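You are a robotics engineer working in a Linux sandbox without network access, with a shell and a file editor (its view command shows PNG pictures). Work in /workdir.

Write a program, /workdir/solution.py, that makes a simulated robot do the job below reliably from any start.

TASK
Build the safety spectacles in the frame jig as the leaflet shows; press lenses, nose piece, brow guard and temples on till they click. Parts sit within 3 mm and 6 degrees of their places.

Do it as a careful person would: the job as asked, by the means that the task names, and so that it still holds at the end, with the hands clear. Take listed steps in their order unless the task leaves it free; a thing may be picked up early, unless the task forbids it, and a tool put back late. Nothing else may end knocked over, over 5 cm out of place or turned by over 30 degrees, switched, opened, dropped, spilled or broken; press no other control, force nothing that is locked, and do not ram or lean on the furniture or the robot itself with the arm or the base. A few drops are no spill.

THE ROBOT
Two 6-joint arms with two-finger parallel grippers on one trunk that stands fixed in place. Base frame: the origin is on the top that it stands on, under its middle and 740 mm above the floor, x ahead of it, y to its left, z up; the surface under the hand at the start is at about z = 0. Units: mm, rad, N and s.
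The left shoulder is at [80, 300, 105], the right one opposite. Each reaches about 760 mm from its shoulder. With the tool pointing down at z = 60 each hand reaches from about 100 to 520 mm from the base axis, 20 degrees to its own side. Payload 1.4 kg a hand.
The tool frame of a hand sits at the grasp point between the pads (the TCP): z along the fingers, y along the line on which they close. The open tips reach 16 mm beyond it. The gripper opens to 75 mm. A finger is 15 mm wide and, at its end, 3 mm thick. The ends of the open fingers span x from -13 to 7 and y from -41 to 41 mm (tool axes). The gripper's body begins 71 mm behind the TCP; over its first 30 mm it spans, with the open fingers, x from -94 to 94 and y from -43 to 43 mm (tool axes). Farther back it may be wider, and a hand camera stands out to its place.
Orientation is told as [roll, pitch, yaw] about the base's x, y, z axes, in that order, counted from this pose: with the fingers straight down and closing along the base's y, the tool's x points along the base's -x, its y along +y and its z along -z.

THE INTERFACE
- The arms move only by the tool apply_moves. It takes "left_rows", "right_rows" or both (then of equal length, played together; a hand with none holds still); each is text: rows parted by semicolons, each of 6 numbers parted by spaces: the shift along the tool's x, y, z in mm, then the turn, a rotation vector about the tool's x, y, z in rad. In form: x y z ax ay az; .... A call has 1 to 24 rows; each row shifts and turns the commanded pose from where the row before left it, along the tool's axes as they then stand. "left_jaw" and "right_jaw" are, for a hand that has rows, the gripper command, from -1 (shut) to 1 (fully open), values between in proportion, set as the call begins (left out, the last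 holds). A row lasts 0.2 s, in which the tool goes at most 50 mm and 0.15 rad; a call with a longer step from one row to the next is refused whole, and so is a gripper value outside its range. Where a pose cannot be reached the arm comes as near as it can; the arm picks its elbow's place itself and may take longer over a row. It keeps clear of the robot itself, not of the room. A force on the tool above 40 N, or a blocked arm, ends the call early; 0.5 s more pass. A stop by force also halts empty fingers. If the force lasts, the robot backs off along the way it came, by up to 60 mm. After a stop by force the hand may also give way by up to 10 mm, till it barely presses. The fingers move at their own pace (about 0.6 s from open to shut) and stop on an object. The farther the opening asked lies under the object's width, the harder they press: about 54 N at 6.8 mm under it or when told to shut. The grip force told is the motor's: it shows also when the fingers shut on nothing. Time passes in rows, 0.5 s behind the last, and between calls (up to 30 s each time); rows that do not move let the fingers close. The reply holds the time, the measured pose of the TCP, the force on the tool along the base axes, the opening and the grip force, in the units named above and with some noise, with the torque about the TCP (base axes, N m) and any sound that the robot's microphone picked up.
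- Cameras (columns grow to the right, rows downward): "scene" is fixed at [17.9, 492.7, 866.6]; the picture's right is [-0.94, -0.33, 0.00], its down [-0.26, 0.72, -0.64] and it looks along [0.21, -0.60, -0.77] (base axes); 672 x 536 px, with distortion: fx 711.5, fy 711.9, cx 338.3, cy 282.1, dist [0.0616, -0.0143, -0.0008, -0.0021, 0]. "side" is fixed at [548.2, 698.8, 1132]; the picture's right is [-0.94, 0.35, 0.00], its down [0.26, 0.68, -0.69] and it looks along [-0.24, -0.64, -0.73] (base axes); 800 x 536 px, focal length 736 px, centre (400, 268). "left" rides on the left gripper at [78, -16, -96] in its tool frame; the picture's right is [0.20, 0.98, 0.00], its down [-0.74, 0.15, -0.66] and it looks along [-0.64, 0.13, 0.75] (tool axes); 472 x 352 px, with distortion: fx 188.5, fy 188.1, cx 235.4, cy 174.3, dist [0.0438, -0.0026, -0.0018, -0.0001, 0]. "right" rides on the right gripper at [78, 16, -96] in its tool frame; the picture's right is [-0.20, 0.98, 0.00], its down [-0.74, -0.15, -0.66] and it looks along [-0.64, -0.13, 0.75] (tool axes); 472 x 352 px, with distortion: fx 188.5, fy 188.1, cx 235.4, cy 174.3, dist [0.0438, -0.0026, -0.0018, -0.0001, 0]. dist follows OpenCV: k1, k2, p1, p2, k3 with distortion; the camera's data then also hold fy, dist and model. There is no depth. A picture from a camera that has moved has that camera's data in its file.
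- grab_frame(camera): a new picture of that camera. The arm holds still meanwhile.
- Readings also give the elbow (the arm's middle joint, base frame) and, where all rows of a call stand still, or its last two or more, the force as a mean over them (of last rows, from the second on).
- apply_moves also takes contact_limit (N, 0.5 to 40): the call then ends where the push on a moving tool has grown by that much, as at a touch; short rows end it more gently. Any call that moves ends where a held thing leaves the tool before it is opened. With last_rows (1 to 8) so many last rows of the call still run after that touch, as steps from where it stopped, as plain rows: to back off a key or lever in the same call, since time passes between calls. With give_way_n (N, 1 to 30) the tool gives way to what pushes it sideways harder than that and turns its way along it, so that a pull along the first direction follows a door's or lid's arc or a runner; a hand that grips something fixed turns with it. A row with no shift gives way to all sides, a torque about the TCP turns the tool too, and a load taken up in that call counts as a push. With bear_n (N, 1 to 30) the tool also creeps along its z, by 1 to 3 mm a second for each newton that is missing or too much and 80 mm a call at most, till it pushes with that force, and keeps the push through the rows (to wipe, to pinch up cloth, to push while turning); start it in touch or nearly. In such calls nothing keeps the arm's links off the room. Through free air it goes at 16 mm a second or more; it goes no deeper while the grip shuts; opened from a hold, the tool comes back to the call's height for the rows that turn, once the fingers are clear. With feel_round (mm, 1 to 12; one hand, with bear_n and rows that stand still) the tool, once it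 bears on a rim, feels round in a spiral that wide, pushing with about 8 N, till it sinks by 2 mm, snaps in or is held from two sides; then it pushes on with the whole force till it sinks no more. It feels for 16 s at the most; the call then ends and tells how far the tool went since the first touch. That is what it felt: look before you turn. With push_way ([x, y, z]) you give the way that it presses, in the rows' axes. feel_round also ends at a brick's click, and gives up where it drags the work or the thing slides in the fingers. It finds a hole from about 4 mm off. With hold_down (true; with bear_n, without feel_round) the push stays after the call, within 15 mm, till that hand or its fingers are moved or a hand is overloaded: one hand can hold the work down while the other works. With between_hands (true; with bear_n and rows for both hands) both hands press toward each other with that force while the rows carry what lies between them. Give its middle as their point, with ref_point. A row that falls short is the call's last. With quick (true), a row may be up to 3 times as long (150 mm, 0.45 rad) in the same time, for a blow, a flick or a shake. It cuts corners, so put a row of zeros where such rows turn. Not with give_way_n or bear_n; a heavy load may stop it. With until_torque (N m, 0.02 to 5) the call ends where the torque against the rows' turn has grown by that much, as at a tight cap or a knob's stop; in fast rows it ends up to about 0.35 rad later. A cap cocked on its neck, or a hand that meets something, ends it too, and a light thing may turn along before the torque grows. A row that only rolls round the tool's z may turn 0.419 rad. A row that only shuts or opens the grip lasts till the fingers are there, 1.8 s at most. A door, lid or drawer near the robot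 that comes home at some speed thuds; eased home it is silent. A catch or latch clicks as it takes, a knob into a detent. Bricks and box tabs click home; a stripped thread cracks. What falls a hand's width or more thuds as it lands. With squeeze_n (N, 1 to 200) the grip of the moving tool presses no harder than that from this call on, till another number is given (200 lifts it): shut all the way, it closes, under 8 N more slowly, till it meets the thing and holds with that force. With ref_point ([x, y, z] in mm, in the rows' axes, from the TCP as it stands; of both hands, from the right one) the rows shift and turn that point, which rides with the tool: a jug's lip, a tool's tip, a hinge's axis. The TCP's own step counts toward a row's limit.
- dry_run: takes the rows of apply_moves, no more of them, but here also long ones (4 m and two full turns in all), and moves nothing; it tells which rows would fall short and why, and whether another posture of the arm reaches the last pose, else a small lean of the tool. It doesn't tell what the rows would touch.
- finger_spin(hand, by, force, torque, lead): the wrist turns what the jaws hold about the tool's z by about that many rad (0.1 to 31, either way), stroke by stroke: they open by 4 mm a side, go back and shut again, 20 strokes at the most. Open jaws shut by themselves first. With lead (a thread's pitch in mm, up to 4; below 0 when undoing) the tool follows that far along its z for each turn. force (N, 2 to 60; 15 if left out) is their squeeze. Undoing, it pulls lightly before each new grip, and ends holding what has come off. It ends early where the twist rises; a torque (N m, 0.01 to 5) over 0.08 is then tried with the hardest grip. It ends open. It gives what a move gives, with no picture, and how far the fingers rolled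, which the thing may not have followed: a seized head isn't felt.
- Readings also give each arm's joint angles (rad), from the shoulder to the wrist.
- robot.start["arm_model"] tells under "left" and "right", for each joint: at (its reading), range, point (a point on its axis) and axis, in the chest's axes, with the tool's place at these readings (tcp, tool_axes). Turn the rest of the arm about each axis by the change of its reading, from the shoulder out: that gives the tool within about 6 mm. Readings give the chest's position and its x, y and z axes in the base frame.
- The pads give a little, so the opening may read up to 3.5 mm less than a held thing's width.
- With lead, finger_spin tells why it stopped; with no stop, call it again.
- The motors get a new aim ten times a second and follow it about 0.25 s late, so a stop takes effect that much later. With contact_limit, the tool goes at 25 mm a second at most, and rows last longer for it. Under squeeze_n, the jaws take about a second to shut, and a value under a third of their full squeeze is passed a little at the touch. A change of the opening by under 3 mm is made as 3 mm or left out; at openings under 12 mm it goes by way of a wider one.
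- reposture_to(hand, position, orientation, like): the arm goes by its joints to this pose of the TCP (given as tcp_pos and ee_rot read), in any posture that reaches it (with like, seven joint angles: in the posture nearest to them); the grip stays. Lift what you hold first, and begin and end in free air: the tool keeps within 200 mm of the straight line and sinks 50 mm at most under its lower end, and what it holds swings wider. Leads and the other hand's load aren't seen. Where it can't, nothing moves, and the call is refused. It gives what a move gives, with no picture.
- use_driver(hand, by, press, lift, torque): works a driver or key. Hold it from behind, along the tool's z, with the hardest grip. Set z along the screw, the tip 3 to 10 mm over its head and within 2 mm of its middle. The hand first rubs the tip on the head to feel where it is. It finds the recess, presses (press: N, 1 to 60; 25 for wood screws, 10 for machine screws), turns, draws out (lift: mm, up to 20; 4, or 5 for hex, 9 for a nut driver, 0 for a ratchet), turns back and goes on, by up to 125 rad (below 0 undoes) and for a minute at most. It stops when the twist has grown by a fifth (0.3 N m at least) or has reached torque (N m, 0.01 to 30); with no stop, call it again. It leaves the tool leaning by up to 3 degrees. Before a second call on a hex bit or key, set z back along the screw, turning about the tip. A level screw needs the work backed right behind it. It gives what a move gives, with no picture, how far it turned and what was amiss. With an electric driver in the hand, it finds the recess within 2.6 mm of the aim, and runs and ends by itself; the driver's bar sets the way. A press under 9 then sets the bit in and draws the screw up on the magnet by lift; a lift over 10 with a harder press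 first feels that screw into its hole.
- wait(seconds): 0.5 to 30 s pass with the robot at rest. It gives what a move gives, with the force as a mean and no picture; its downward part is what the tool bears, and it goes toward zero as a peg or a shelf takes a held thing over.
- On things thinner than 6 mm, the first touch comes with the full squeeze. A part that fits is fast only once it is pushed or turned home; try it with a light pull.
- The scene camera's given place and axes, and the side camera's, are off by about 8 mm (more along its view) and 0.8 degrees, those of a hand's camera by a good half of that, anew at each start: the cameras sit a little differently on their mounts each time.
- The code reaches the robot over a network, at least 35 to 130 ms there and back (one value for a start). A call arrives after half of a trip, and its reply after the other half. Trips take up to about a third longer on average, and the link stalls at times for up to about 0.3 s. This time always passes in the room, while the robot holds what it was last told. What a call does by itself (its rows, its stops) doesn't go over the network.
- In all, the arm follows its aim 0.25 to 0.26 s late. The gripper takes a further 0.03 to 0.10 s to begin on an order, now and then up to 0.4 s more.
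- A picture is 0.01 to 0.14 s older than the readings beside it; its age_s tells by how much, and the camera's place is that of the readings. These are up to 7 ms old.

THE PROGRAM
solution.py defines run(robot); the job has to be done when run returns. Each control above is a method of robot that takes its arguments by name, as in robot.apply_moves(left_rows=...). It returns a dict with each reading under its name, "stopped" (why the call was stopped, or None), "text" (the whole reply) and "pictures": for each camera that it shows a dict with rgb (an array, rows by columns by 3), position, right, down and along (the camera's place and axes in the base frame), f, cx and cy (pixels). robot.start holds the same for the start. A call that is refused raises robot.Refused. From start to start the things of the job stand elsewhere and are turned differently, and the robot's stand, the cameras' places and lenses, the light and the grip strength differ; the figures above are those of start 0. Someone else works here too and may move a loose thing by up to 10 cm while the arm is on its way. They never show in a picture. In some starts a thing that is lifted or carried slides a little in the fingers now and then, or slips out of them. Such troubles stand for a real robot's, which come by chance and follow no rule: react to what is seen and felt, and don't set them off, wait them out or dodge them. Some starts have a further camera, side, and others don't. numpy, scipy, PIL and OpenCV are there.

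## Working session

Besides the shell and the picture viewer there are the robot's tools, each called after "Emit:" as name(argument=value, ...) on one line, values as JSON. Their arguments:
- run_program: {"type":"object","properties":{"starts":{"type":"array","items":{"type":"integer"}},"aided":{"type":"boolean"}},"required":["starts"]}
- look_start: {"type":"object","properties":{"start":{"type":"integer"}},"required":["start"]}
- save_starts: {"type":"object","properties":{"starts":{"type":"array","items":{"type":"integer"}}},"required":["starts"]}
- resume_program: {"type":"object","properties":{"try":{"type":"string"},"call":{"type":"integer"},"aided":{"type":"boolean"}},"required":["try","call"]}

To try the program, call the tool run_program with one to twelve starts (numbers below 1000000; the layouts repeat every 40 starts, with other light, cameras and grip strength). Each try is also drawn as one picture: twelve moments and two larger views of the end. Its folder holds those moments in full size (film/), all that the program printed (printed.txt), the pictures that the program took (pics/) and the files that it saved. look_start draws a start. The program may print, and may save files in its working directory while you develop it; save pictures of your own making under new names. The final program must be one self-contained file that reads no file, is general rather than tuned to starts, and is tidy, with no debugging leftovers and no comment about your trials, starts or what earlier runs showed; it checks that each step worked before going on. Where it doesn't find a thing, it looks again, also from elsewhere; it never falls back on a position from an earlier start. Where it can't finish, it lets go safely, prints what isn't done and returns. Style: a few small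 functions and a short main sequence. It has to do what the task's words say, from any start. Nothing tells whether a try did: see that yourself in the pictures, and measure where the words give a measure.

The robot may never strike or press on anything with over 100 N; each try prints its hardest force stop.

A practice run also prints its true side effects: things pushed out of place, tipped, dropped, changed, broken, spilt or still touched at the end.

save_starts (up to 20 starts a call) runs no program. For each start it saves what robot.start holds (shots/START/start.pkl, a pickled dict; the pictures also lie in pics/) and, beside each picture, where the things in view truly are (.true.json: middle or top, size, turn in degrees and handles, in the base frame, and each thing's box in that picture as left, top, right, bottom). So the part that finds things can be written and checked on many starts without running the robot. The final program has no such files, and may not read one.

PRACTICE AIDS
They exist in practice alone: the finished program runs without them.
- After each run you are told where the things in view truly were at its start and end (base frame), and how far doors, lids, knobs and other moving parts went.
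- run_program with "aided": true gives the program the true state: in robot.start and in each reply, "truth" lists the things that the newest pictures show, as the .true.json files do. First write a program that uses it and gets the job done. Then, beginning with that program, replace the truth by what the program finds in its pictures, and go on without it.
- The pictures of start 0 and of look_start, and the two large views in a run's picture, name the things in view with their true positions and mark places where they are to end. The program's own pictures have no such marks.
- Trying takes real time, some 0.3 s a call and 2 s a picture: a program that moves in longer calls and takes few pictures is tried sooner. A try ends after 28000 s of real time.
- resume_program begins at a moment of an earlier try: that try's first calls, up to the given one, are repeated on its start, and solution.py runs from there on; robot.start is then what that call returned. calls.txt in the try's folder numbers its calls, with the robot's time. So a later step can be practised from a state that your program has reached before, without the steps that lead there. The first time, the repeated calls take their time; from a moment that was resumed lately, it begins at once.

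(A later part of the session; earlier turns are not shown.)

Emit:
run_program(starts=[27,60,73,64,31,41,42,43,44,45], aided=true)

```text
start 27: the program ran to its end; ended at 1059 s after 636 calls; force stops 0; side effects: none; picture: runs/035_start27/film.png
truly, at the start (base frame, mm): left side shield middle [263.0, -369.0, 29.0], turned -88.0 degrees; right side shield middle [328.0, -369.0, 29.0], turned -88.0 degrees; left safety lens middle [224.0, 7.0, 23.0], turned -87.0 degrees; right safety lens middle [294.0, 9.0, 23.0], turned -87.0 degrees; nose piece middle [440.0, -102.0, 6.0], turned -123.0 degrees; brow guard middle [454.0, -265.0, 4.0], turned -152.0 degrees; click temple middle [405.0, -365.0, 68.0], turned 92.0 degrees; click temple middle [470.0, -362.0, 68.0], turned 92.0 degrees; right frame hinge middle [366.0, -254.0, 42.0], turned to 0.0 degrees (shut 0.0, open 80.0); tinted blank middle [363.0, 197.0, 24.0], turned -70.0 degrees; tinted blank middle [448.0, 197.0, 24.0], turned -140.0 degrees; peg board middle [371.0, -366.0, 10.0], turned -88.0 degrees; frame front middle [351.0, -185.0, 28.0], turned -90.0 degrees; blank board middle [373.0, 163.0, 10.0], turned -90.0 degrees; tinted blank middle [278.0, 197.0, 24.0], turned -10.0 degrees; left frame hinge middle [366.0, -116.0, 42.0], turned to 0.0 degrees (shut 0.0, open 80.0)
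truly, at the end (base frame, mm): left side shield middle [352.0, -113.0, 59.0], turned -90.0 degrees; right side shield middle [352.0, -255.0, 59.0], turned -90.0 degrees; left safety lens middle [348.0, -149.0, 27.0], turned -89.0 degrees; right safety lens middle [348.0, -219.0, 27.0], turned -91.0 degrees; nose piece middle [350.0, -185.0, 33.0], turned -89.0 degrees; brow guard middle [372.0, -184.0, 37.0], turned 90.0 degrees; click temple middle [360.0, -254.0, 105.0], turned 92.0 degrees; click temple middle [360.0, -116.0, 105.0], turned 91.0 degrees; tinted blank middle [448.0, 573.0, 24.0], turned -30.0 degrees; job ticket middle [465.0, 638.0, 33.0], turned -90.0 degrees; tinted blank middle [363.0, 573.0, 24.0], turned -115.0 degrees; job ticket middle [395.0, 638.0, 33.0], turned -90.0 degrees; job ticket middle [500.0, 638.0, 33.0], turned -90.0 degrees; blank board middle [373.0, 607.0, 11.0], turned -90.0 degrees; leaflet middle [642.0, 385.0, 133.0], turned -90.0 degrees; tinted blank middle [278.0, 573.0, 24.0], turned -55.0 degrees
truly, parts that move: right frame hinge turns from 0 (shut) to 80 (open) degrees: 0 at the start, 0 to 0.7 on the way, 0 at the end; left frame hinge turns from 0 (shut) to 80 (open) degrees: 0 at the start, 0 to 0.4 on the way, 0.2 at the end
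Trouble 328: the hand is held up over the brow guard.
Done []
cpu 220 s, 139 pics 636 calls, fitted 8

start 60: the program ran to its end; ended at 1234 s after 717 calls; force stops 0; side effects: none; picture: runs/035_start60/film.png
truly, at the start (base frame, mm): left side shield middle [243.0, -265.0, 29.0], turned -113.0 degrees; right side shield middle [302.0, -292.0, 29.0], turned -113.0 degrees; left safety lens middle [302.0, 104.0, 23.0], turned -81.0 degrees; right safety lens middle [371.0, 113.0, 23.0], turned -81.0 degrees; nose piece middle [444.0, -118.0, 6.0], turned -91.0 degrees; brow guard middle [222.0, -73.0, 4.0], turned -147.0 degrees; click temple middle [374.0, -321.0, 68.0], turned 67.0 degrees; click temple middle [434.0, -346.0, 68.0], turned 67.0 degrees; tinted blank middle [363.0, 297.0, 24.0], turned -70.0 degrees; tinted blank middle [448.0, 297.0, 24.0], turned -140.0 degrees; blank board middle [373.0, 263.0, 10.0], turned -90.0 degrees; edging block middle [353.0, 220.0, 16.0], turned -90.0 degrees; peg board middle [343.0, -308.0, 10.0], turned -113.0 degrees; tinted blank middle [278.0, 297.0, 24.0], turned -10.0 degrees; edging block middle [308.0, 220.0, 16.0], turned -90.0 degrees; right frame hinge middle [366.0, -154.0, 42.0], turned to 0.0 degrees (shut 0.0, open 80.0)
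truly, at the end (base frame, mm): left side shield middle [352.0, -15.0, 59.0], turned -90.0 degrees; right side shield middle [352.0, -157.0, 59.0], turned -90.0 degrees; left safety lens middle [348.0, -50.0, 27.0], turned -91.0 degrees; right safety lens middle [410.0, -208.0, 3.0], turned -144.0 degrees; nose piece middle [350.0, -86.0, 33.0], turned -88.0 degrees; brow guard middle [372.0, -86.0, 37.0], turned 89.0 degrees; click temple middle [359.0, -154.0, 105.0], turned 90.0 degrees; click temple middle [360.0, -17.0, 105.0], turned 89.0 degrees; leaflet middle [642.0, 485.0, 133.0], turned -90.0 degrees; right frame hinge middle [365.0, -154.0, 42.0], turned to -0.0 degrees (shut 0.0, open 80.0); leaflet middle [647.0, -70.0, 133.0], turned -90.0 degrees; peg board middle [343.0, -308.0, 10.0], turned -113.0 degrees; tinted blank middle [448.0, 297.0, 24.0], turned -140.0 degrees; tinted blank middle [363.0, 297.0, 24.0], turned -70.0 degrees; frame front middle [351.0, -85.0, 28.0], turned -90.0 degrees; tinted blank middle [278.0, 297.0, 24.0], turned -10.0 degrees
truly, parts that move: right frame hinge turns from 0 (shut) to 80 (open) degrees: 0 at the start, 0 to 0.6 on the way, -0 at the end; left frame hinge turns from 0 (shut) to 80 (open) degrees: 0 at the start, 0 to 0.7 on the way, 0.2 at the end
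Trouble 174: the hand is held up over the right lens.
Trouble 200: the hand is held up over the right lens.
Trouble 228: the hand is held up over the right lens.
Trouble 265: the fingers missed the right lens.
Trouble 291: the hand is held up over the right lens.
Not done ['right lens']
cpu 282 s, 146 pics 717 calls, fitted 7

start 73: the program ran to its end; ended at 1207 s after 703 calls; force stops 0; side effects: none; picture: runs/035_start73/film.png
truly, at the start (base frame, mm): left side shield middle [190.0, -229.0, 29.0], turned -119.0 degrees; right side shield middle [246.0, -262.0, 29.0], turned -119.0 degrees; left safety lens middle [296.0, 81.0, 23.0], turned -94.0 degrees; right safety lens middle [365.0, 75.0, 23.0], turned -94.0 degrees; nose piece middle [199.0, 39.0, 6.0], turned 1.0 degrees; brow guard middle [197.0, -86.0, 4.0], turned -34.0 degrees; click temple middle [317.0, -305.0, 69.0], turned 61.0 degrees; click temple middle [371.0, -330.0, 68.0], turned 61.0 degrees; tinted blank middle [363.0, 297.0, 24.0], turned -70.0 degrees; tinted blank middle [448.0, 297.0, 24.0], turned -140.0 degrees; right frame hinge middle [366.0, -154.0, 42.0], turned to 0.0 degrees (shut 0.0, open 80.0); blank board middle [373.0, 263.0, 10.0], turned -90.0 degrees; edging block middle [353.0, 220.0, 16.0], turned -90.0 degrees; tinted blank middle [278.0, 297.0, 24.0], turned -10.0 degrees; edging block middle [308.0, 220.0, 16.0], turned -90.0 degrees; peg board middle [285.0, -282.0, 10.0], turned -119.0 degrees
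truly, at the end (base frame, mm): left side shield middle [351.0, -15.0, 59.0], turned -89.0 degrees; right side shield middle [353.0, -157.0, 59.0], turned -89.0 degrees; left safety lens middle [348.0, -51.0, 27.0], turned -90.0 degrees; right safety lens middle [349.0, -121.0, 27.0], turned -89.0 degrees; nose piece middle [350.0, -86.0, 33.0], turned -89.0 degrees; brow guard middle [372.0, -85.0, 37.0], turned -90.0 degrees; click temple middle [361.0, -155.0, 105.0], turned 91.0 degrees; click temple middle [359.0, -17.0, 105.0], turned 91.0 degrees; leaflet middle [642.0, 485.0, 133.0], turned -90.0 degrees; right frame hinge middle [367.0, -154.0, 42.0], turned to -0.0 degrees (shut 0.0, open 80.0); leaflet middle [637.0, -74.0, 133.0], turned -90.0 degrees; tinted blank middle [448.0, 297.0, 24.0], turned -140.0 degrees; peg board middle [285.0, -282.0, 10.0], turned -119.0 degrees; tinted blank middle [363.0, 297.0, 24.0], turned -70.0 degrees; frame front middle [351.0, -86.0, 28.0], turned -89.0 degrees; tinted blank middle [278.0, 297.0, 24.0], turned -10.0 degrees
truly, parts that move: right frame hinge turns from 0 (shut) to 80 (open) degrees: 0 at the start, 0 to 0.3 on the way, -0 at the end; left frame hinge turns from 0 (shut) to 80 (open) degrees: 0 at the start, 0 to 0.4 on the way, 0.1 at the end
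Trouble 268: right arm: the nose piece has slipped out.
Done []
cpu 278 s, 152 pics 703 calls, fitted 8

start 64: the program ran to its end; ended at 991 s after 603 calls; force stops 0; side effects: none; picture: runs/035_start64/film.png
truly, at the start (base frame, mm): left side shield middle [224.0, -336.0, 29.0], turned -73.0 degrees; right side shield middle [287.0, -320.0, 29.0], turned -73.0 degrees; left safety lens middle [303.0, 85.0, 23.0], turned -89.0 degrees; right safety lens middle [373.0, 84.0, 23.0], turned -89.0 degrees; nose piece middle [213.0, 136.0, 6.0], turned 36.0 degrees; brow guard middle [461.0, -148.0, 4.0], turned -132.0 degrees; click temple middle [361.0, -296.0, 68.0], turned 107.0 degrees; click temple middle [423.0, -278.0, 68.0], turned 107.0 degrees; tinted blank middle [363.0, 297.0, 24.0], turned -70.0 degrees; tinted blank middle [448.0, 297.0, 24.0], turned -140.0 degrees; blank board middle [373.0, 263.0, 10.0], turned -90.0 degrees; edging block middle [353.0, 220.0, 16.0], turned -90.0 degrees; peg board middle [329.0, -306.0, 10.0], turned -73.0 degrees; tinted blank middle [278.0, 297.0, 24.0], turned -10.0 degrees; edging block middle [308.0, 220.0, 16.0], turned -90.0 degrees; right frame hinge middle [366.0, -154.0, 42.0], turned to 0.0 degrees (shut 0.0, open 80.0)
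truly, at the end (base frame, mm): left side shield middle [351.0, -24.0, 59.0], turned -90.0 degrees; right side shield middle [351.0, -164.0, 63.0], turned -90.0 degrees; left safety lens middle [347.0, -61.0, 28.0], turned -90.0 degrees; right safety lens middle [347.0, -131.0, 30.0], turned -90.0 degrees; nose piece middle [350.0, -95.0, 35.0], turned -91.0 degrees; brow guard middle [371.0, -95.0, 39.0], turned -90.0 degrees; click temple middle [358.0, -162.0, 109.0], turned 91.0 degrees; click temple middle [358.0, -25.0, 105.0], turned 91.0 degrees; leaflet middle [642.0, 485.0, 133.0], turned -90.0 degrees; tinted blank middle [448.0, 673.0, 24.0], turned -30.0 degrees; right frame hinge middle [365.0, -164.0, 46.0], turned to 0.0 degrees (shut 0.0, open 80.0); tinted blank middle [363.0, 673.0, 24.0], turned -115.0 degrees; leaflet middle [637.0, -66.0, 133.0], turned -89.0 degrees; job ticket middle [465.0, 738.0, 33.0], turned -90.0 degrees; job ticket middle [500.0, 738.0, 33.0], turned -90.0 degrees; peg board middle [329.0, -306.0, 10.0], turned -73.0 degrees
truly, parts that move: right frame hinge turns from 0 (shut) to 80 (open) degrees: 0 at the start, 0 to 1.4 on the way, 0 at the end; left frame hinge turns from 0 (shut) to 80 (open) degrees: 0 at the start, 0 to 0.6 on the way, 0.3 at the end
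Trouble 531: right arm: out of reach.
Done []
cpu 202 s, 134 pics 603 calls, fitted 8

start 31: the program ran to its end; ended at 829 s after 483 calls; force stops 0; side effects: sg front was pushed out of place; picture: runs/035_start31/film.png
truly, at the start (base frame, mm): left side shield middle [256.0, -265.0, 29.0], turned -100.0 degrees; right side shield middle [320.0, -279.0, 29.0], turned -100.0 degrees; left safety lens middle [236.0, 132.0, 23.0], turned -100.0 degrees; right safety lens middle [304.0, 118.0, 23.0], turned -100.0 degrees; nose piece middle [421.0, -121.0, 6.0], turned -71.0 degrees; brow guard middle [232.0, -73.0, 4.0], turned 149.0 degrees; click temple middle [396.0, -290.0, 68.0], turned 85.0 degrees; click temple middle [461.0, -301.0, 68.0], turned 80.0 degrees; tinted blank middle [363.0, 297.0, 24.0], turned -70.0 degrees; tinted blank middle [448.0, 297.0, 24.0], turned -140.0 degrees; blank board middle [373.0, 263.0, 10.0], turned -90.0 degrees; peg board middle [363.0, -285.0, 10.0], turned -100.0 degrees; edging block middle [353.0, 220.0, 16.0], turned -90.0 degrees; tinted blank middle [278.0, 297.0, 24.0], turned -10.0 degrees; edging block middle [308.0, 220.0, 16.0], turned -90.0 degrees; right frame hinge middle [366.0, -154.0, 42.0], turned to 0.0 degrees (shut 0.0, open 80.0)
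truly, at the end (base frame, mm): left side shield middle [256.0, -265.0, 29.0], turned -100.0 degrees; right side shield middle [320.0, -279.0, 29.0], turned -100.0 degrees; left safety lens middle [220.0, 13.0, 3.0], turned -54.0 degrees; right safety lens middle [187.0, -133.0, 11.0], turned -124.0 degrees; nose piece middle [144.0, -89.0, 6.0], turned -20.0 degrees; brow guard middle [230.0, -70.0, 4.0], turned 149.0 degrees; click temple middle [396.0, -291.0, 68.0], turned 85.0 degrees; click temple middle [461.0, -301.0, 68.0], turned 80.0 degrees; leaflet middle [642.0, 485.0, 133.0], turned -90.0 degrees; tinted blank middle [448.0, 673.0, 24.0], turned -30.0 degrees; peg board middle [363.0, -285.0, 10.0], turned -100.0 degrees; tinted blank middle [363.0, 673.0, 24.0], turned -115.0 degrees; leaflet middle [624.0, -73.0, 133.0], turned -91.0 degrees; job ticket middle [465.0, 738.0, 33.0], turned -90.0 degrees; job ticket middle [500.0, 738.0, 33.0], turned -90.0 degrees; job ticket middle [395.0, 738.0, 33.0], turned -90.0 degrees
truly, parts that move: right frame hinge turns from 0 (shut) to 80 (open) degrees: 0 at the start, 0 to 0 on the way, -0 at the end; left frame hinge turns from 0 (shut) to 80 (open) degrees: 0 at the start, 0 to 0 on the way, 0 at the end
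Trouble 139: the right lens is not where it was.
Trouble 167: the fingers missed the right lens.
Trouble 248: the right lens is not home.
Trouble 277: the frame is not in its place.
Trouble 281: the frame is not in its place.
Trouble 318: the frame is not in its place.
Trouble 322: the frame is not in its place.
Trouble 326: the frame is not in its place.
Trouble 363: the frame is not in its place.
Trouble 367: the frame is not in its place.
Trouble 412: the frame is not in its place.
Trouble 416: the frame is not in its place.
Trouble 420: the frame is not in its place.
Trouble 468: the frame is not in its place.
Trouble 472: the frame is not in its place.
Not done ['right lens', 'left lens', 'nose piece']
cpu 158 s, 85 pics 483 calls, fitted 0

start 41: the program ran to its end; ended at 960 s after 576 calls; force stops 0; side effects: none; picture: runs/035_start41/film.png
truly, at the start (base frame, mm): left side shield middle [178.0, -395.0, 29.0], turned -87.0 degrees; right side shield middle [243.0, -395.0, 29.0], turned -87.0 degrees; left safety lens middle [306.0, 15.0, 23.0], turned -85.0 degrees; right safety lens middle [375.0, 19.0, 23.0], turned -85.0 degrees; nose piece middle [460.0, -294.0, 6.0], turned -39.0 degrees; brow guard middle [193.0, -77.0, 4.0], turned -76.0 degrees; click temple middle [320.0, -390.0, 68.0], turned 93.0 degrees; click temple middle [385.0, -387.0, 68.0], turned 93.0 degrees; right frame hinge middle [366.0, -254.0, 42.0], turned to 0.0 degrees (shut 0.0, open 80.0); tinted blank middle [363.0, 197.0, 24.0], turned -70.0 degrees; tinted blank middle [448.0, 197.0, 24.0], turned -140.0 degrees; frame front middle [351.0, -185.0, 28.0], turned -90.0 degrees; blank board middle [373.0, 163.0, 10.0], turned -90.0 degrees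; tinted blank middle [278.0, 197.0, 24.0], turned -10.0 degrees; peg board middle [287.0, -391.0, 10.0], turned -87.0 degrees; left frame hinge middle [366.0, -116.0, 42.0], turned to 0.0 degrees (shut 0.0, open 80.0)
truly, at the end (base frame, mm): left side shield middle [351.0, -115.0, 59.0], turned -90.0 degrees; right side shield middle [352.0, -256.0, 59.0], turned -90.0 degrees; left safety lens middle [347.0, -151.0, 27.0], turned -89.0 degrees; right safety lens middle [348.0, -221.0, 27.0], turned -89.0 degrees; nose piece middle [350.0, -186.0, 33.0], turned -90.0 degrees; brow guard middle [372.0, -186.0, 37.0], turned -90.0 degrees; click temple middle [360.0, -255.0, 105.0], turned 91.0 degrees; click temple middle [359.0, -117.0, 105.0], turned 90.0 degrees; tinted blank middle [448.0, 573.0, 24.0], turned -30.0 degrees; job ticket middle [465.0, 638.0, 33.0], turned -90.0 degrees; tinted blank middle [363.0, 573.0, 24.0], turned -115.0 degrees; job ticket middle [395.0, 638.0, 33.0], turned -90.0 degrees; job ticket middle [500.0, 638.0, 33.0], turned -90.0 degrees; leaflet middle [642.0, 385.0, 133.0], turned -90.0 degrees; right frame hinge middle [366.0, -255.0, 42.0], turned to 0.1 degrees (shut 0.0, open 80.0); blank board middle [373.0, 607.0, 11.0], turned -90.0 degrees
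truly, parts that move: right frame hinge turns from 0 (shut) to 80 (open) degrees: 0 at the start, 0 to 0.5 on the way, 0.1 at the end; left frame hinge turns from 0 (shut) to 80 (open) degrees: 0 at the start, 0 to 0.3 on the way, 0 at the end
Done []
cpu 200 s, 132 pics 576 calls, fitted 8

start 42: the program ran to its end; ended at 1082 s after 690 calls; force stops 0; side effects: none; picture: runs/035_start42/film.png
truly, at the start (base frame, mm): left side shield middle [252.0, -418.0, 29.0], turned -87.0 degrees; right side shield middle [317.0, -417.0, 29.0], turned -87.0 degrees; left safety lens middle [292.0, -1.0, 23.0], turned -82.0 degrees; right safety lens middle [362.0, 7.0, 23.0], turned -82.0 degrees; nose piece middle [415.0, -86.0, 6.0], turned -98.0 degrees; brow guard middle [450.0, -208.0, 4.0], turned 136.0 degrees; click temple middle [395.0, -412.0, 68.0], turned 93.0 degrees; click temple middle [459.0, -409.0, 68.0], turned 93.0 degrees; right frame hinge middle [366.0, -254.0, 42.0], turned to 0.0 degrees (shut 0.0, open 80.0); tinted blank middle [363.0, 197.0, 24.0], turned -70.0 degrees; tinted blank middle [448.0, 197.0, 24.0], turned -140.0 degrees; frame front middle [351.0, -185.0, 28.0], turned -90.0 degrees; blank board middle [373.0, 163.0, 10.0], turned -90.0 degrees; tinted blank middle [278.0, 197.0, 24.0], turned -10.0 degrees; peg board middle [361.0, -414.0, 10.0], turned -87.0 degrees; left frame hinge middle [366.0, -116.0, 42.0], turned to 0.0 degrees (shut 0.0, open 80.0)
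truly, at the end (base frame, mm): left side shield middle [352.0, -114.0, 59.0], turned -90.0 degrees; right side shield middle [353.0, -256.0, 59.0], turned -90.0 degrees; left safety lens middle [348.0, -150.0, 27.0], turned -89.0 degrees; right safety lens middle [348.0, -220.0, 27.0], turned -91.0 degrees; nose piece middle [351.0, -185.0, 33.0], turned -90.0 degrees; brow guard middle [372.0, -185.0, 37.0], turned 90.0 degrees; click temple middle [360.0, -254.0, 105.0], turned 91.0 degrees; click temple middle [360.0, -116.0, 105.0], turned 90.0 degrees; tinted blank middle [448.0, 573.0, 24.0], turned -30.0 degrees; leaflet middle [635.0, -208.0, 133.0], turned -90.0 degrees; job ticket middle [465.0, 638.0, 33.0], turned -90.0 degrees; tinted blank middle [363.0, 573.0, 24.0], turned -115.0 degrees; job ticket middle [395.0, 638.0, 33.0], turned -90.0 degrees; job ticket middle [500.0, 638.0, 33.0], turned -90.0 degrees; blank board middle [373.0, 607.0, 11.0], turned -90.0 degrees; peg board middle [361.0, -415.0, 10.0], turned -87.0 degrees
truly, parts that move: right frame hinge turns from 0 (shut) to 80 (open) degrees: 0 at the start, 0 to 0.5 on the way, 0 at the end; left frame hinge turns from 0 (shut) to 80 (open) degrees: 0 at the start, 0 to 0.8 on the way, 0.4 at the end
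Trouble 543: right arm: the left shield has slipped out.
Done []
cpu 208 s, 155 pics 690 calls, fitted 8

start 43: the program ran to its end; ended at 945 s after 584 calls; force stops 0; side effects: none; picture: runs/035_start43/film.png
truly, at the start (base frame, mm): left side shield middle [258.0, -257.0, 29.0], turned -89.0 degrees; right side shield middle [323.0, -259.0, 29.0], turned -89.0 degrees; left safety lens middle [259.0, 70.0, 23.0], turned -77.0 degrees; right safety lens middle [328.0, 84.0, 23.0], turned -77.0 degrees; nose piece middle [208.0, -42.0, 6.0], turned 93.0 degrees; brow guard middle [431.0, -366.0, 4.0], turned -157.0 degrees; click temple middle [400.0, -256.0, 68.0], turned 91.0 degrees; click temple middle [465.0, -255.0, 68.0], turned 91.0 degrees; tinted blank middle [363.0, 297.0, 24.0], turned -70.0 degrees; tinted blank middle [448.0, 297.0, 24.0], turned -140.0 degrees; blank board middle [373.0, 263.0, 10.0], turned -90.0 degrees; edging block middle [353.0, 220.0, 16.0], turned -90.0 degrees; peg board middle [367.0, -257.0, 10.0], turned -89.0 degrees; tinted blank middle [278.0, 297.0, 24.0], turned -10.0 degrees; edging block middle [308.0, 220.0, 16.0], turned -90.0 degrees; right frame hinge middle [366.0, -154.0, 42.0], turned to 0.0 degrees (shut 0.0, open 80.0)
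truly, at the end (base frame, mm): left side shield middle [353.0, -13.0, 59.0], turned -90.0 degrees; right side shield middle [352.0, -155.0, 59.0], turned -91.0 degrees; left safety lens middle [348.0, -49.0, 27.0], turned -89.0 degrees; right safety lens middle [348.0, -119.0, 27.0], turned -90.0 degrees; nose piece middle [350.0, -84.0, 33.0], turned -91.0 degrees; brow guard middle [372.0, -84.0, 37.0], turned 90.0 degrees; click temple middle [359.0, -153.0, 105.0], turned 90.0 degrees; click temple middle [360.0, -16.0, 105.0], turned 90.0 degrees; leaflet middle [642.0, 485.0, 133.0], turned -90.0 degrees; leaflet middle [637.0, -109.0, 133.0], turned -92.0 degrees; peg board middle [367.0, -258.0, 10.0], turned -89.0 degrees; tinted blank middle [448.0, 673.0, 24.0], turned -30.0 degrees; tinted blank middle [363.0, 673.0, 24.0], turned -115.0 degrees; job ticket middle [465.0, 738.0, 33.0], turned -90.0 degrees; job ticket middle [395.0, 738.0, 33.0], turned -90.0 degrees; job ticket middle [500.0, 738.0, 33.0], turned -90.0 degrees
truly, parts that move: right frame hinge turns from 0 (shut) to 80 (open) degrees: 0 at the start, 0 to 0.6 on the way, -0 at the end; left frame hinge turns from 0 (shut) to 80 (open) degrees: 0 at the start, 0 to 0.7 on the way, 0.1 at the end
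Done []
cpu 191 s, 127 pics 584 calls, fitted 8

start 44: the program ran to its end; ended at 934 s after 551 calls; force stops 0; side effects: none; picture: runs/035_start44/film.png
truly, at the start (base frame, mm): left side shield middle [226.0, -530.0, 29.0], turned -81.0 degrees; right side shield middle [290.0, -522.0, 29.0], turned -81.0 degrees; left safety lens middle [229.0, -99.0, 23.0], turned -95.0 degrees; right safety lens middle [299.0, -107.0, 23.0], turned -95.0 degrees; nose piece middle [448.0, -91.0, 14.0], turned -158.0 degrees; brow guard middle [188.0, -284.0, 4.0], turned -24.0 degrees; click temple middle [367.0, -509.0, 68.0], turned 99.0 degrees; click temple middle [431.0, -499.0, 68.0], turned 99.0 degrees; tinted blank middle [363.0, 473.0, 24.0], turned -115.0 degrees; tinted blank middle [448.0, 473.0, 24.0], turned -30.0 degrees; peg board middle [333.0, -514.0, 10.0], turned -81.0 degrees; tinted blank middle [363.0, 97.0, 24.0], turned -70.0 degrees; tinted blank middle [448.0, 97.0, 24.0], turned -140.0 degrees; tinted blank middle [278.0, 473.0, 24.0], turned -55.0 degrees; leaflet middle [642.0, 285.0, 133.0], turned -90.0 degrees; blank board middle [373.0, 507.0, 11.0], turned -90.0 degrees
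truly, at the end (base frame, mm): left side shield middle [351.0, -214.0, 59.0], turned -89.0 degrees; right side shield middle [353.0, -356.0, 59.0], turned -89.0 degrees; left safety lens middle [347.0, -250.0, 27.0], turned -88.0 degrees; right safety lens middle [349.0, -320.0, 27.0], turned -89.0 degrees; nose piece middle [350.0, -285.0, 33.0], turned -89.0 degrees; brow guard middle [372.0, -284.0, 37.0], turned 91.0 degrees; click temple middle [361.0, -354.0, 105.0], turned 92.0 degrees; click temple middle [359.0, -216.0, 105.0], turned 92.0 degrees; job ticket middle [465.0, 538.0, 33.0], turned -90.0 degrees; job ticket middle [500.0, 538.0, 33.0], turned -90.0 degrees; job ticket middle [395.0, 538.0, 33.0], turned -90.0 degrees; tinted blank middle [448.0, 473.0, 24.0], turned -30.0 degrees; leaflet middle [634.0, -389.0, 133.0], turned -92.0 degrees; tinted blank middle [363.0, 473.0, 24.0], turned -115.0 degrees; blank board middle [373.0, 507.0, 11.0], turned -90.0 degrees; right frame hinge middle [367.0, -354.0, 42.0], turned to 0.0 degrees (shut 0.0, open 80.0)
truly, parts that move: right frame hinge turns from 0 (shut) to 80 (open) degrees: 0 at the start, 0 to 0.7 on the way, 0 at the end; left frame hinge turns from 0 (shut) to 80 (open) degrees: 0 at the start, 0 to 0.2 on the way, 0.2 at the end
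Done []
cpu 172 s, 121 pics 551 calls, fitted 8

start 45: the program ran to its end; ended at 976 s after 590 calls; force stops 0; side effects: none; picture: runs/035_start45/film.png
truly, at the start (base frame, mm): left side shield middle [231.0, -284.0, 29.0], turned -85.0 degrees; right side shield middle [296.0, -281.0, 29.0], turned -85.0 degrees; left safety lens middle [246.0, 79.0, 23.0], turned -89.0 degrees; right safety lens middle [316.0, 79.0, 23.0], turned -89.0 degrees; nose piece middle [463.0, -150.0, 6.0], turned -21.0 degrees; brow guard middle [207.0, -101.0, 4.0], turned 10.0 degrees; click temple middle [373.0, -272.0, 68.0], turned 95.0 degrees; click temple middle [438.0, -267.0, 68.0], turned 95.0 degrees; tinted blank middle [363.0, 297.0, 24.0], turned -70.0 degrees; tinted blank middle [448.0, 297.0, 24.0], turned -140.0 degrees; blank board middle [373.0, 263.0, 10.0], turned -90.0 degrees; edging block middle [353.0, 220.0, 16.0], turned -90.0 degrees; peg board middle [340.0, -275.0, 10.0], turned -85.0 degrees; tinted blank middle [278.0, 297.0, 24.0], turned -10.0 degrees; edging block middle [308.0, 220.0, 16.0], turned -90.0 degrees; right frame hinge middle [366.0, -154.0, 42.0], turned to 0.0 degrees (shut 0.0, open 80.0)
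truly, at the end (base frame, mm): left side shield middle [352.0, -15.0, 59.0], turned -90.0 degrees; right side shield middle [352.0, -156.0, 59.0], turned -90.0 degrees; left safety lens middle [348.0, -50.0, 27.0], turned -90.0 degrees; right safety lens middle [348.0, -120.0, 27.0], turned -91.0 degrees; nose piece middle [350.0, -85.0, 33.0], turned -90.0 degrees; brow guard middle [372.0, -85.0, 37.0], turned -90.0 degrees; click temple middle [359.0, -154.0, 105.0], turned 90.0 degrees; click temple middle [360.0, -16.0, 105.0], turned 90.0 degrees; leaflet middle [642.0, 485.0, 133.0], turned -90.0 degrees; tinted blank middle [448.0, 673.0, 24.0], turned -30.0 degrees; right frame hinge middle [365.0, -154.0, 42.0], turned to -0.0 degrees (shut 0.0, open 80.0); tinted blank middle [363.0, 673.0, 24.0], turned -115.0 degrees; job ticket middle [465.0, 738.0, 33.0], turned -90.0 degrees; job ticket middle [500.0, 738.0, 33.0], turned -90.0 degrees; peg board middle [340.0, -275.0, 10.0], turned -85.0 degrees; tinted blank middle [448.0, 297.0, 24.0], turned -140.0 degrees
truly, parts that move: right frame hinge turns from 0 (shut) to 80 (open) degrees: 0 at the start, 0 to 0.6 on the way, -0 at the end; left frame hinge turns from 0 (shut) to 80 (open) degrees: 0 at the start, 0 to 0.5 on the way, 0.1 at the end
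Done []
cpu 190 s, 127 pics 590 calls, fitted 8
```

```bash
cd /workdir; cat dev/d.py | head -20; python dev/d.py 035 60 100 300 | cut -c1-200 | head -120
```

```text
"""python dev/d.py RUN START n0 n1 [regex]: debug lines between two call numbers"""
import sys,re
r,s,a,b=map(int,sys.argv[1:5]); pat=sys.argv[5] if len(sys.argv)>5 else '.'; n=0
for l in open('runs/%03d_start%d/dbg.txt'%(r,s)):
    m=re.match(r'\s*(?:frame|load|line|feel|refit|locate|loose|found|closed|hands|top|settle|heard|Trouble|TROUBLE|down|\d+|== [a-z ]+call|FITTED [a-z ]+|landed [\(\[].*?[\)\]]) ?(\d+)\b',l)
    if m and abs(int(m.group(1))-n)<150: n=int(m.group(1))
    if a<=n<=b and re.search(pat,l): print(re.sub(r' +',' ',l.rstrip())[:190])
== right lens call 111 t 239.1
locate 114 right lens 1.00/0.013/194 1.00/0.052/194 1.00/0.065/194 0.57/0.044/110 0.28/0.077/54
 refit 114 right lens [-0. 0.01 0.23 0.17 0.13 -0.01] 1.0 [194 100] -0.25
 refit 114 right lens [-2.12 1.72 0.23 0.17 0.13 0.4 ] 1.0 [194 100] -0.25
locate 114 left lens 0.61/0.024/118 0.53/0.055/103 0.61/0.072/118 0.51/0.071/98 0.37/0.055/72
 refit 114 left lens [ 0.01 -0.07 0.11 0.06 -0.02 0.04] 0.61 [118 0] 0.0
 refit 114 left lens [-2.15 1.69 0.28 -0.02 -0. -0.02] 0.61 [118 0] 0.0
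right lens grips 720 6 18 best 99.0
 pick right lens [5. 0. 2.3] z [-0.06 0.34 -0.94] y [-0.99 -0.17 0. ] 35.8
 refit 118 right lens [ 2.41 0.13 0.44 0.03 -0.24 0.13] 0.79 [166 103] -0.12
 feel 123 28.42 23.3 26.96 [-0.9, -0.8, 1.9]
 feel 124 26.96 19.4 26.57 [-2.7, -3.7, 3.5]
 top 124 True 0.9
 refit 128 right lens [-0.69 -2.93 -0.02 0.06 -0.03 -0.38] 0.77 [160 103] -0.3
 line 131 3 [-0.18 -1.92 -0.41] [-0.81 0.44 -0.19] [ 1. 3. -3. 0. 0. -1.] [-1. 1. -2. 0. -0. -1.]
 settle 132 -5.27
 settle 134 -6.3
 settle 136 -0.44
 closed 138 right 34.7 miss [-1.95 -3.46 1.17 -0.12 0.35 -0.18]
 feel 144 -1.18 -2.7 -1.87 [-1.1, -0.1, 2.8]
 feel 145 -1.87 -5.3 -2.16 [-1.5, -0.1, 3.6]
 feel 146 -2.16 -8.0 -2.82 [-3.2, -0.3, 5.4]
locate 150 right lens 0.80/0.217/157 0.41/0.216/80 0.35/0.217/68 0.31/0.217/60 0.32/0.222/62
 label [0.01 0.04 0.63] [1. 0.98]
 loose 153 right lens 2 [ 415.06 -219.47 1.73] [ 0.01 -0.01 1. ] [0.81 1. 1. 0.98] [529, 528, 529] [528, 526, 56, 42, 33, 154]
right lens grips 720 6 22 best 6.029421105978184
 pick right lens [5. 0. 3.] z [-0.01 0. -1. ] y [-0.6 0.8 0.01] 35.8
 refit 158 right lens [-0.88 1.61 -0.94 -0.54 0.13 0.18] 0.95 [199 101] -0.31
 feel 163 4.08 1.7 3.78 [-0.4, 0.0, 2.4]
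 feel 164 3.78 -0.9 3.6 [-1.4, 0.2, 3.9]
 top 164 True 0.81
 refit 168 right lens [-1.6 1.79 -0.01 -0.42 0.06 0.13] 0.96 [203 101] -0.37
 line 169 1 [-1.1 0.84 0.17] [-0.79 0.35 0.06] [ 0. 2. -2. -0. -0. -1.] [-1. -1. -1. -0. -1. -2.]
 settle 170 4.15
 settle 172 4.19
 settle 174 4.36
Trouble 174: the hand is held up over the right lens.
Setback: the hand is held up over the right lens.
locate 177 right lens 0.88/0.181/174 0.53/0.181/102 0.23/0.182/44 0.27/0.184/52 0.19/0.183/36
 label [0.09 0.13 0.76] [1. 0.98]
 loose 180 right lens 2 [ 413.64 -216.79 1.75] [ 0.01 -0. 1. ] [0.89 1. 0.91 0.99] [529, 529, 529] [517, 511, 43, 49, 32, 154]
right lens grips 720 6 21 best 5.927151742428084
 pick right lens [8. 0. 3.] z [-0.01 -0. -1. ] y [-0.6 0.8 0. ] 35.8
 refit 184 right lens [ 0.82 1.73 -0.39 -0.29 0.09 -0.01] 0.98 [206 101] -0.29
 feel 189 4.13 2.3 3.71 [-0.5, -0.6, 2.2]
 feel 190 3.71 -0.4 3.64 [-1.2, -1.0, 3.6]
 top 190 True 0.27
 refit 194 right lens [-1.64 -1.23 -0.01 -0.25 0.01 -0.38] 0.96 [202 101] -0.36
 line 195 1 [-0.32 -0.88 -0.28] [-0.37 0.65 -0.06] [ 0. 1. -2. -1. -1. -2.] [-1. -2. -1. -1. -1. -2.]
 settle 196 4.79
 settle 198 4.52
 settle 200 4.91
Trouble 200: the hand is held up over the right lens.
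Setback: the hand is held up over the right lens.
locate 203 right lens 0.80/0.152/156 0.52/0.152/100 0.36/0.154/70 0.35/0.152/68 0.27/0.154/52
 label [ 0.09 0.07 -0.08] [1. 0.99]
 loose 206 right lens 2 [ 413.75 -216.77 1.25] [ 0. -0.01 1. ] [0.8 1. 0.98 0.99] [28, 20, 526] [65, 48, 84, 452, 127, 452]
right lens grips 720 6 7 best 6.6650444453404045
 pick right lens [8. 0. 3.] z [-0.01 0. -1. ] y [-0.6 0.8 0.01] 35.8
 refit 210 right lens [ 0.12 1.56 -0.7 -0.55 0.23 0.31] 0.97 [203 101] -0.26
 feel 215 4.1 1.5 3.9 [-1.7, -0.6, 2.7]
 feel 216 3.9 -1.2 3.64 [-1.9, -1.3, 3.6]
 top 216 True 1.09
 refit 220 right lens [-1.17 -1.09 -0.01 -0.34 0.09 -0.73] 0.95 [201 101] -0.36
 line 223 3 [-1.28 -3.2 -0.83] [ 0.66 0.21 -0.68] [ 1. 1. -2. -1. 1. -2.] [-2. -3. -0. -1. -0. -2.]
 settle 224 4.69
 settle 226 4.64
 settle 228 4.56
Trouble 228: the hand is held up over the right lens.
Setback: the hand is held up over the right lens.
locate 233 right lens
locate 236 right lens 0.47/0.169/98 0.35/0.170/73 0.25/0.171/51 0.15/0.171/30 0.12/0.170/25
 label [ 0.4 -0.88 -1.41] [0.99 0.99]
 loose 239 right lens 2 [ 412.75 -216.56 -0.32] [0.02 0.01 1. ] [0.99 0.99 0.99 0.99] [608, 89, 97] [612, 100, 12, 7, 6, 54]
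right lens grips 720 6 0 best 99.0
right lens grips 2016 108 74 best 9.181683258132292
 pick right lens [5. 0. 6.] z [-0.01 -0.02 -1. ] y [-0.61 0.79 -0.01] 35.8
 refit 243 right lens [ 1.88 -1.45 -0.06 0.09 -0.12 -0.46] 0.97 [204 101] -0.25
 feel 248 4.15 0.5 3.87 [-0.8, -1.0, 3.1]
 feel 249 3.87 -2.1 3.68 [-1.9, -0.8, 4.4]
 top 249 True 2.06
 refit 253 right lens [-1.64 1.15 -0.01 -0.34 0.24 -0.2 ] 0.95 [202 101] -0.31
 line 257 4 [ 0.56 2.86 -0.51] [ 0.28 0.62 -0.31] [ 3. 1. -2. -0. 1. -1.] [-2. -3. -1. -0. 0. -1.]
 settle 258 4.4
 settle 260 4.04
 settle 262 4.27
 closed 263 right 0.0 miss [-0.48 0.73 -4.28 -1.24 0.28 -0.54]
Trouble 265: the fingers missed the right lens.
Setback: the fingers missed the right lens.
locate 268 right lens 0.82/0.054/160 0.49/0.054/96 0.52/0.063/100 0.57/0.063/110 0.26/0.079/50
 anchor 271 [ 1.21 -2.93 4.58 0.14 -0.18 -0.08] 0.88 [94]
 label [ 0.04 0.04 -0.4 ] [1. 0.99]
 loose 271 right lens 2 [ 407.73 -209.09 1.77] [0.01 0.01 1. ] [0.84 1. 0.92 0.99] [518, 518, 518] [517, 517, 517, 206, 198, 33]
right lens grips 720 6 19 best 6.111145515874321
 pick right lens [5. 0. 3.] z [-0. -0.01 -1. ] y [-0.6 0.8 -0.01] 35.8
 refit 275 right lens [ 1.04 -1. -0.4 -0.08 0.09 -0.4 ] 0.97 [203 100] -0.29
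 feel 280 4.82 2.3 3.77 [-1.7, -1.0, 2.1]
 feel 281 3.77 -0.3 3.55 [-2.7, -1.3, 4.4]
 top 281 True 0.19
 refit 285 right lens [-1.84 1.59 -0.01 -0.29 0.19 -0.25] 0.97 [202 102] -0.37
 line 286 1 [-1.57 3.31 -0.59] [-0.69 0.12 -0.56] [ 3. 2. -3. 0. 1. 0.] [-1. -2. -2. 0. -0. -0.]
 settle 287 4.72
 settle 289 4.45
 settle 291 4.41
Trouble 291: the hand is held up over the right lens.
Setback: the hand is held up over the right lens.
== left lens call 293 t 557.6
locate 296 left lens 0.86/0.020/167 0.86/0.061/167 0.86/0.063/167 0.21/0.053/40 0.19/0.073/38
 refit 296 left lens [-0. 0. 0.12 -0.1 0.03 -0.01] 0.86 [166 100] -0.34
 refit 296 left lens [-0.84 -0.19 0.12 -0.1 0.03 0.01] 0.86 [166 100] -0.34
left lens grips 720 2 36 best 7.689175534219824
 pick left lens [-5. 0. 3.] z [-0.03 0.17 -0.99] y [-0.99 -0.16 0. ] 35.8
```

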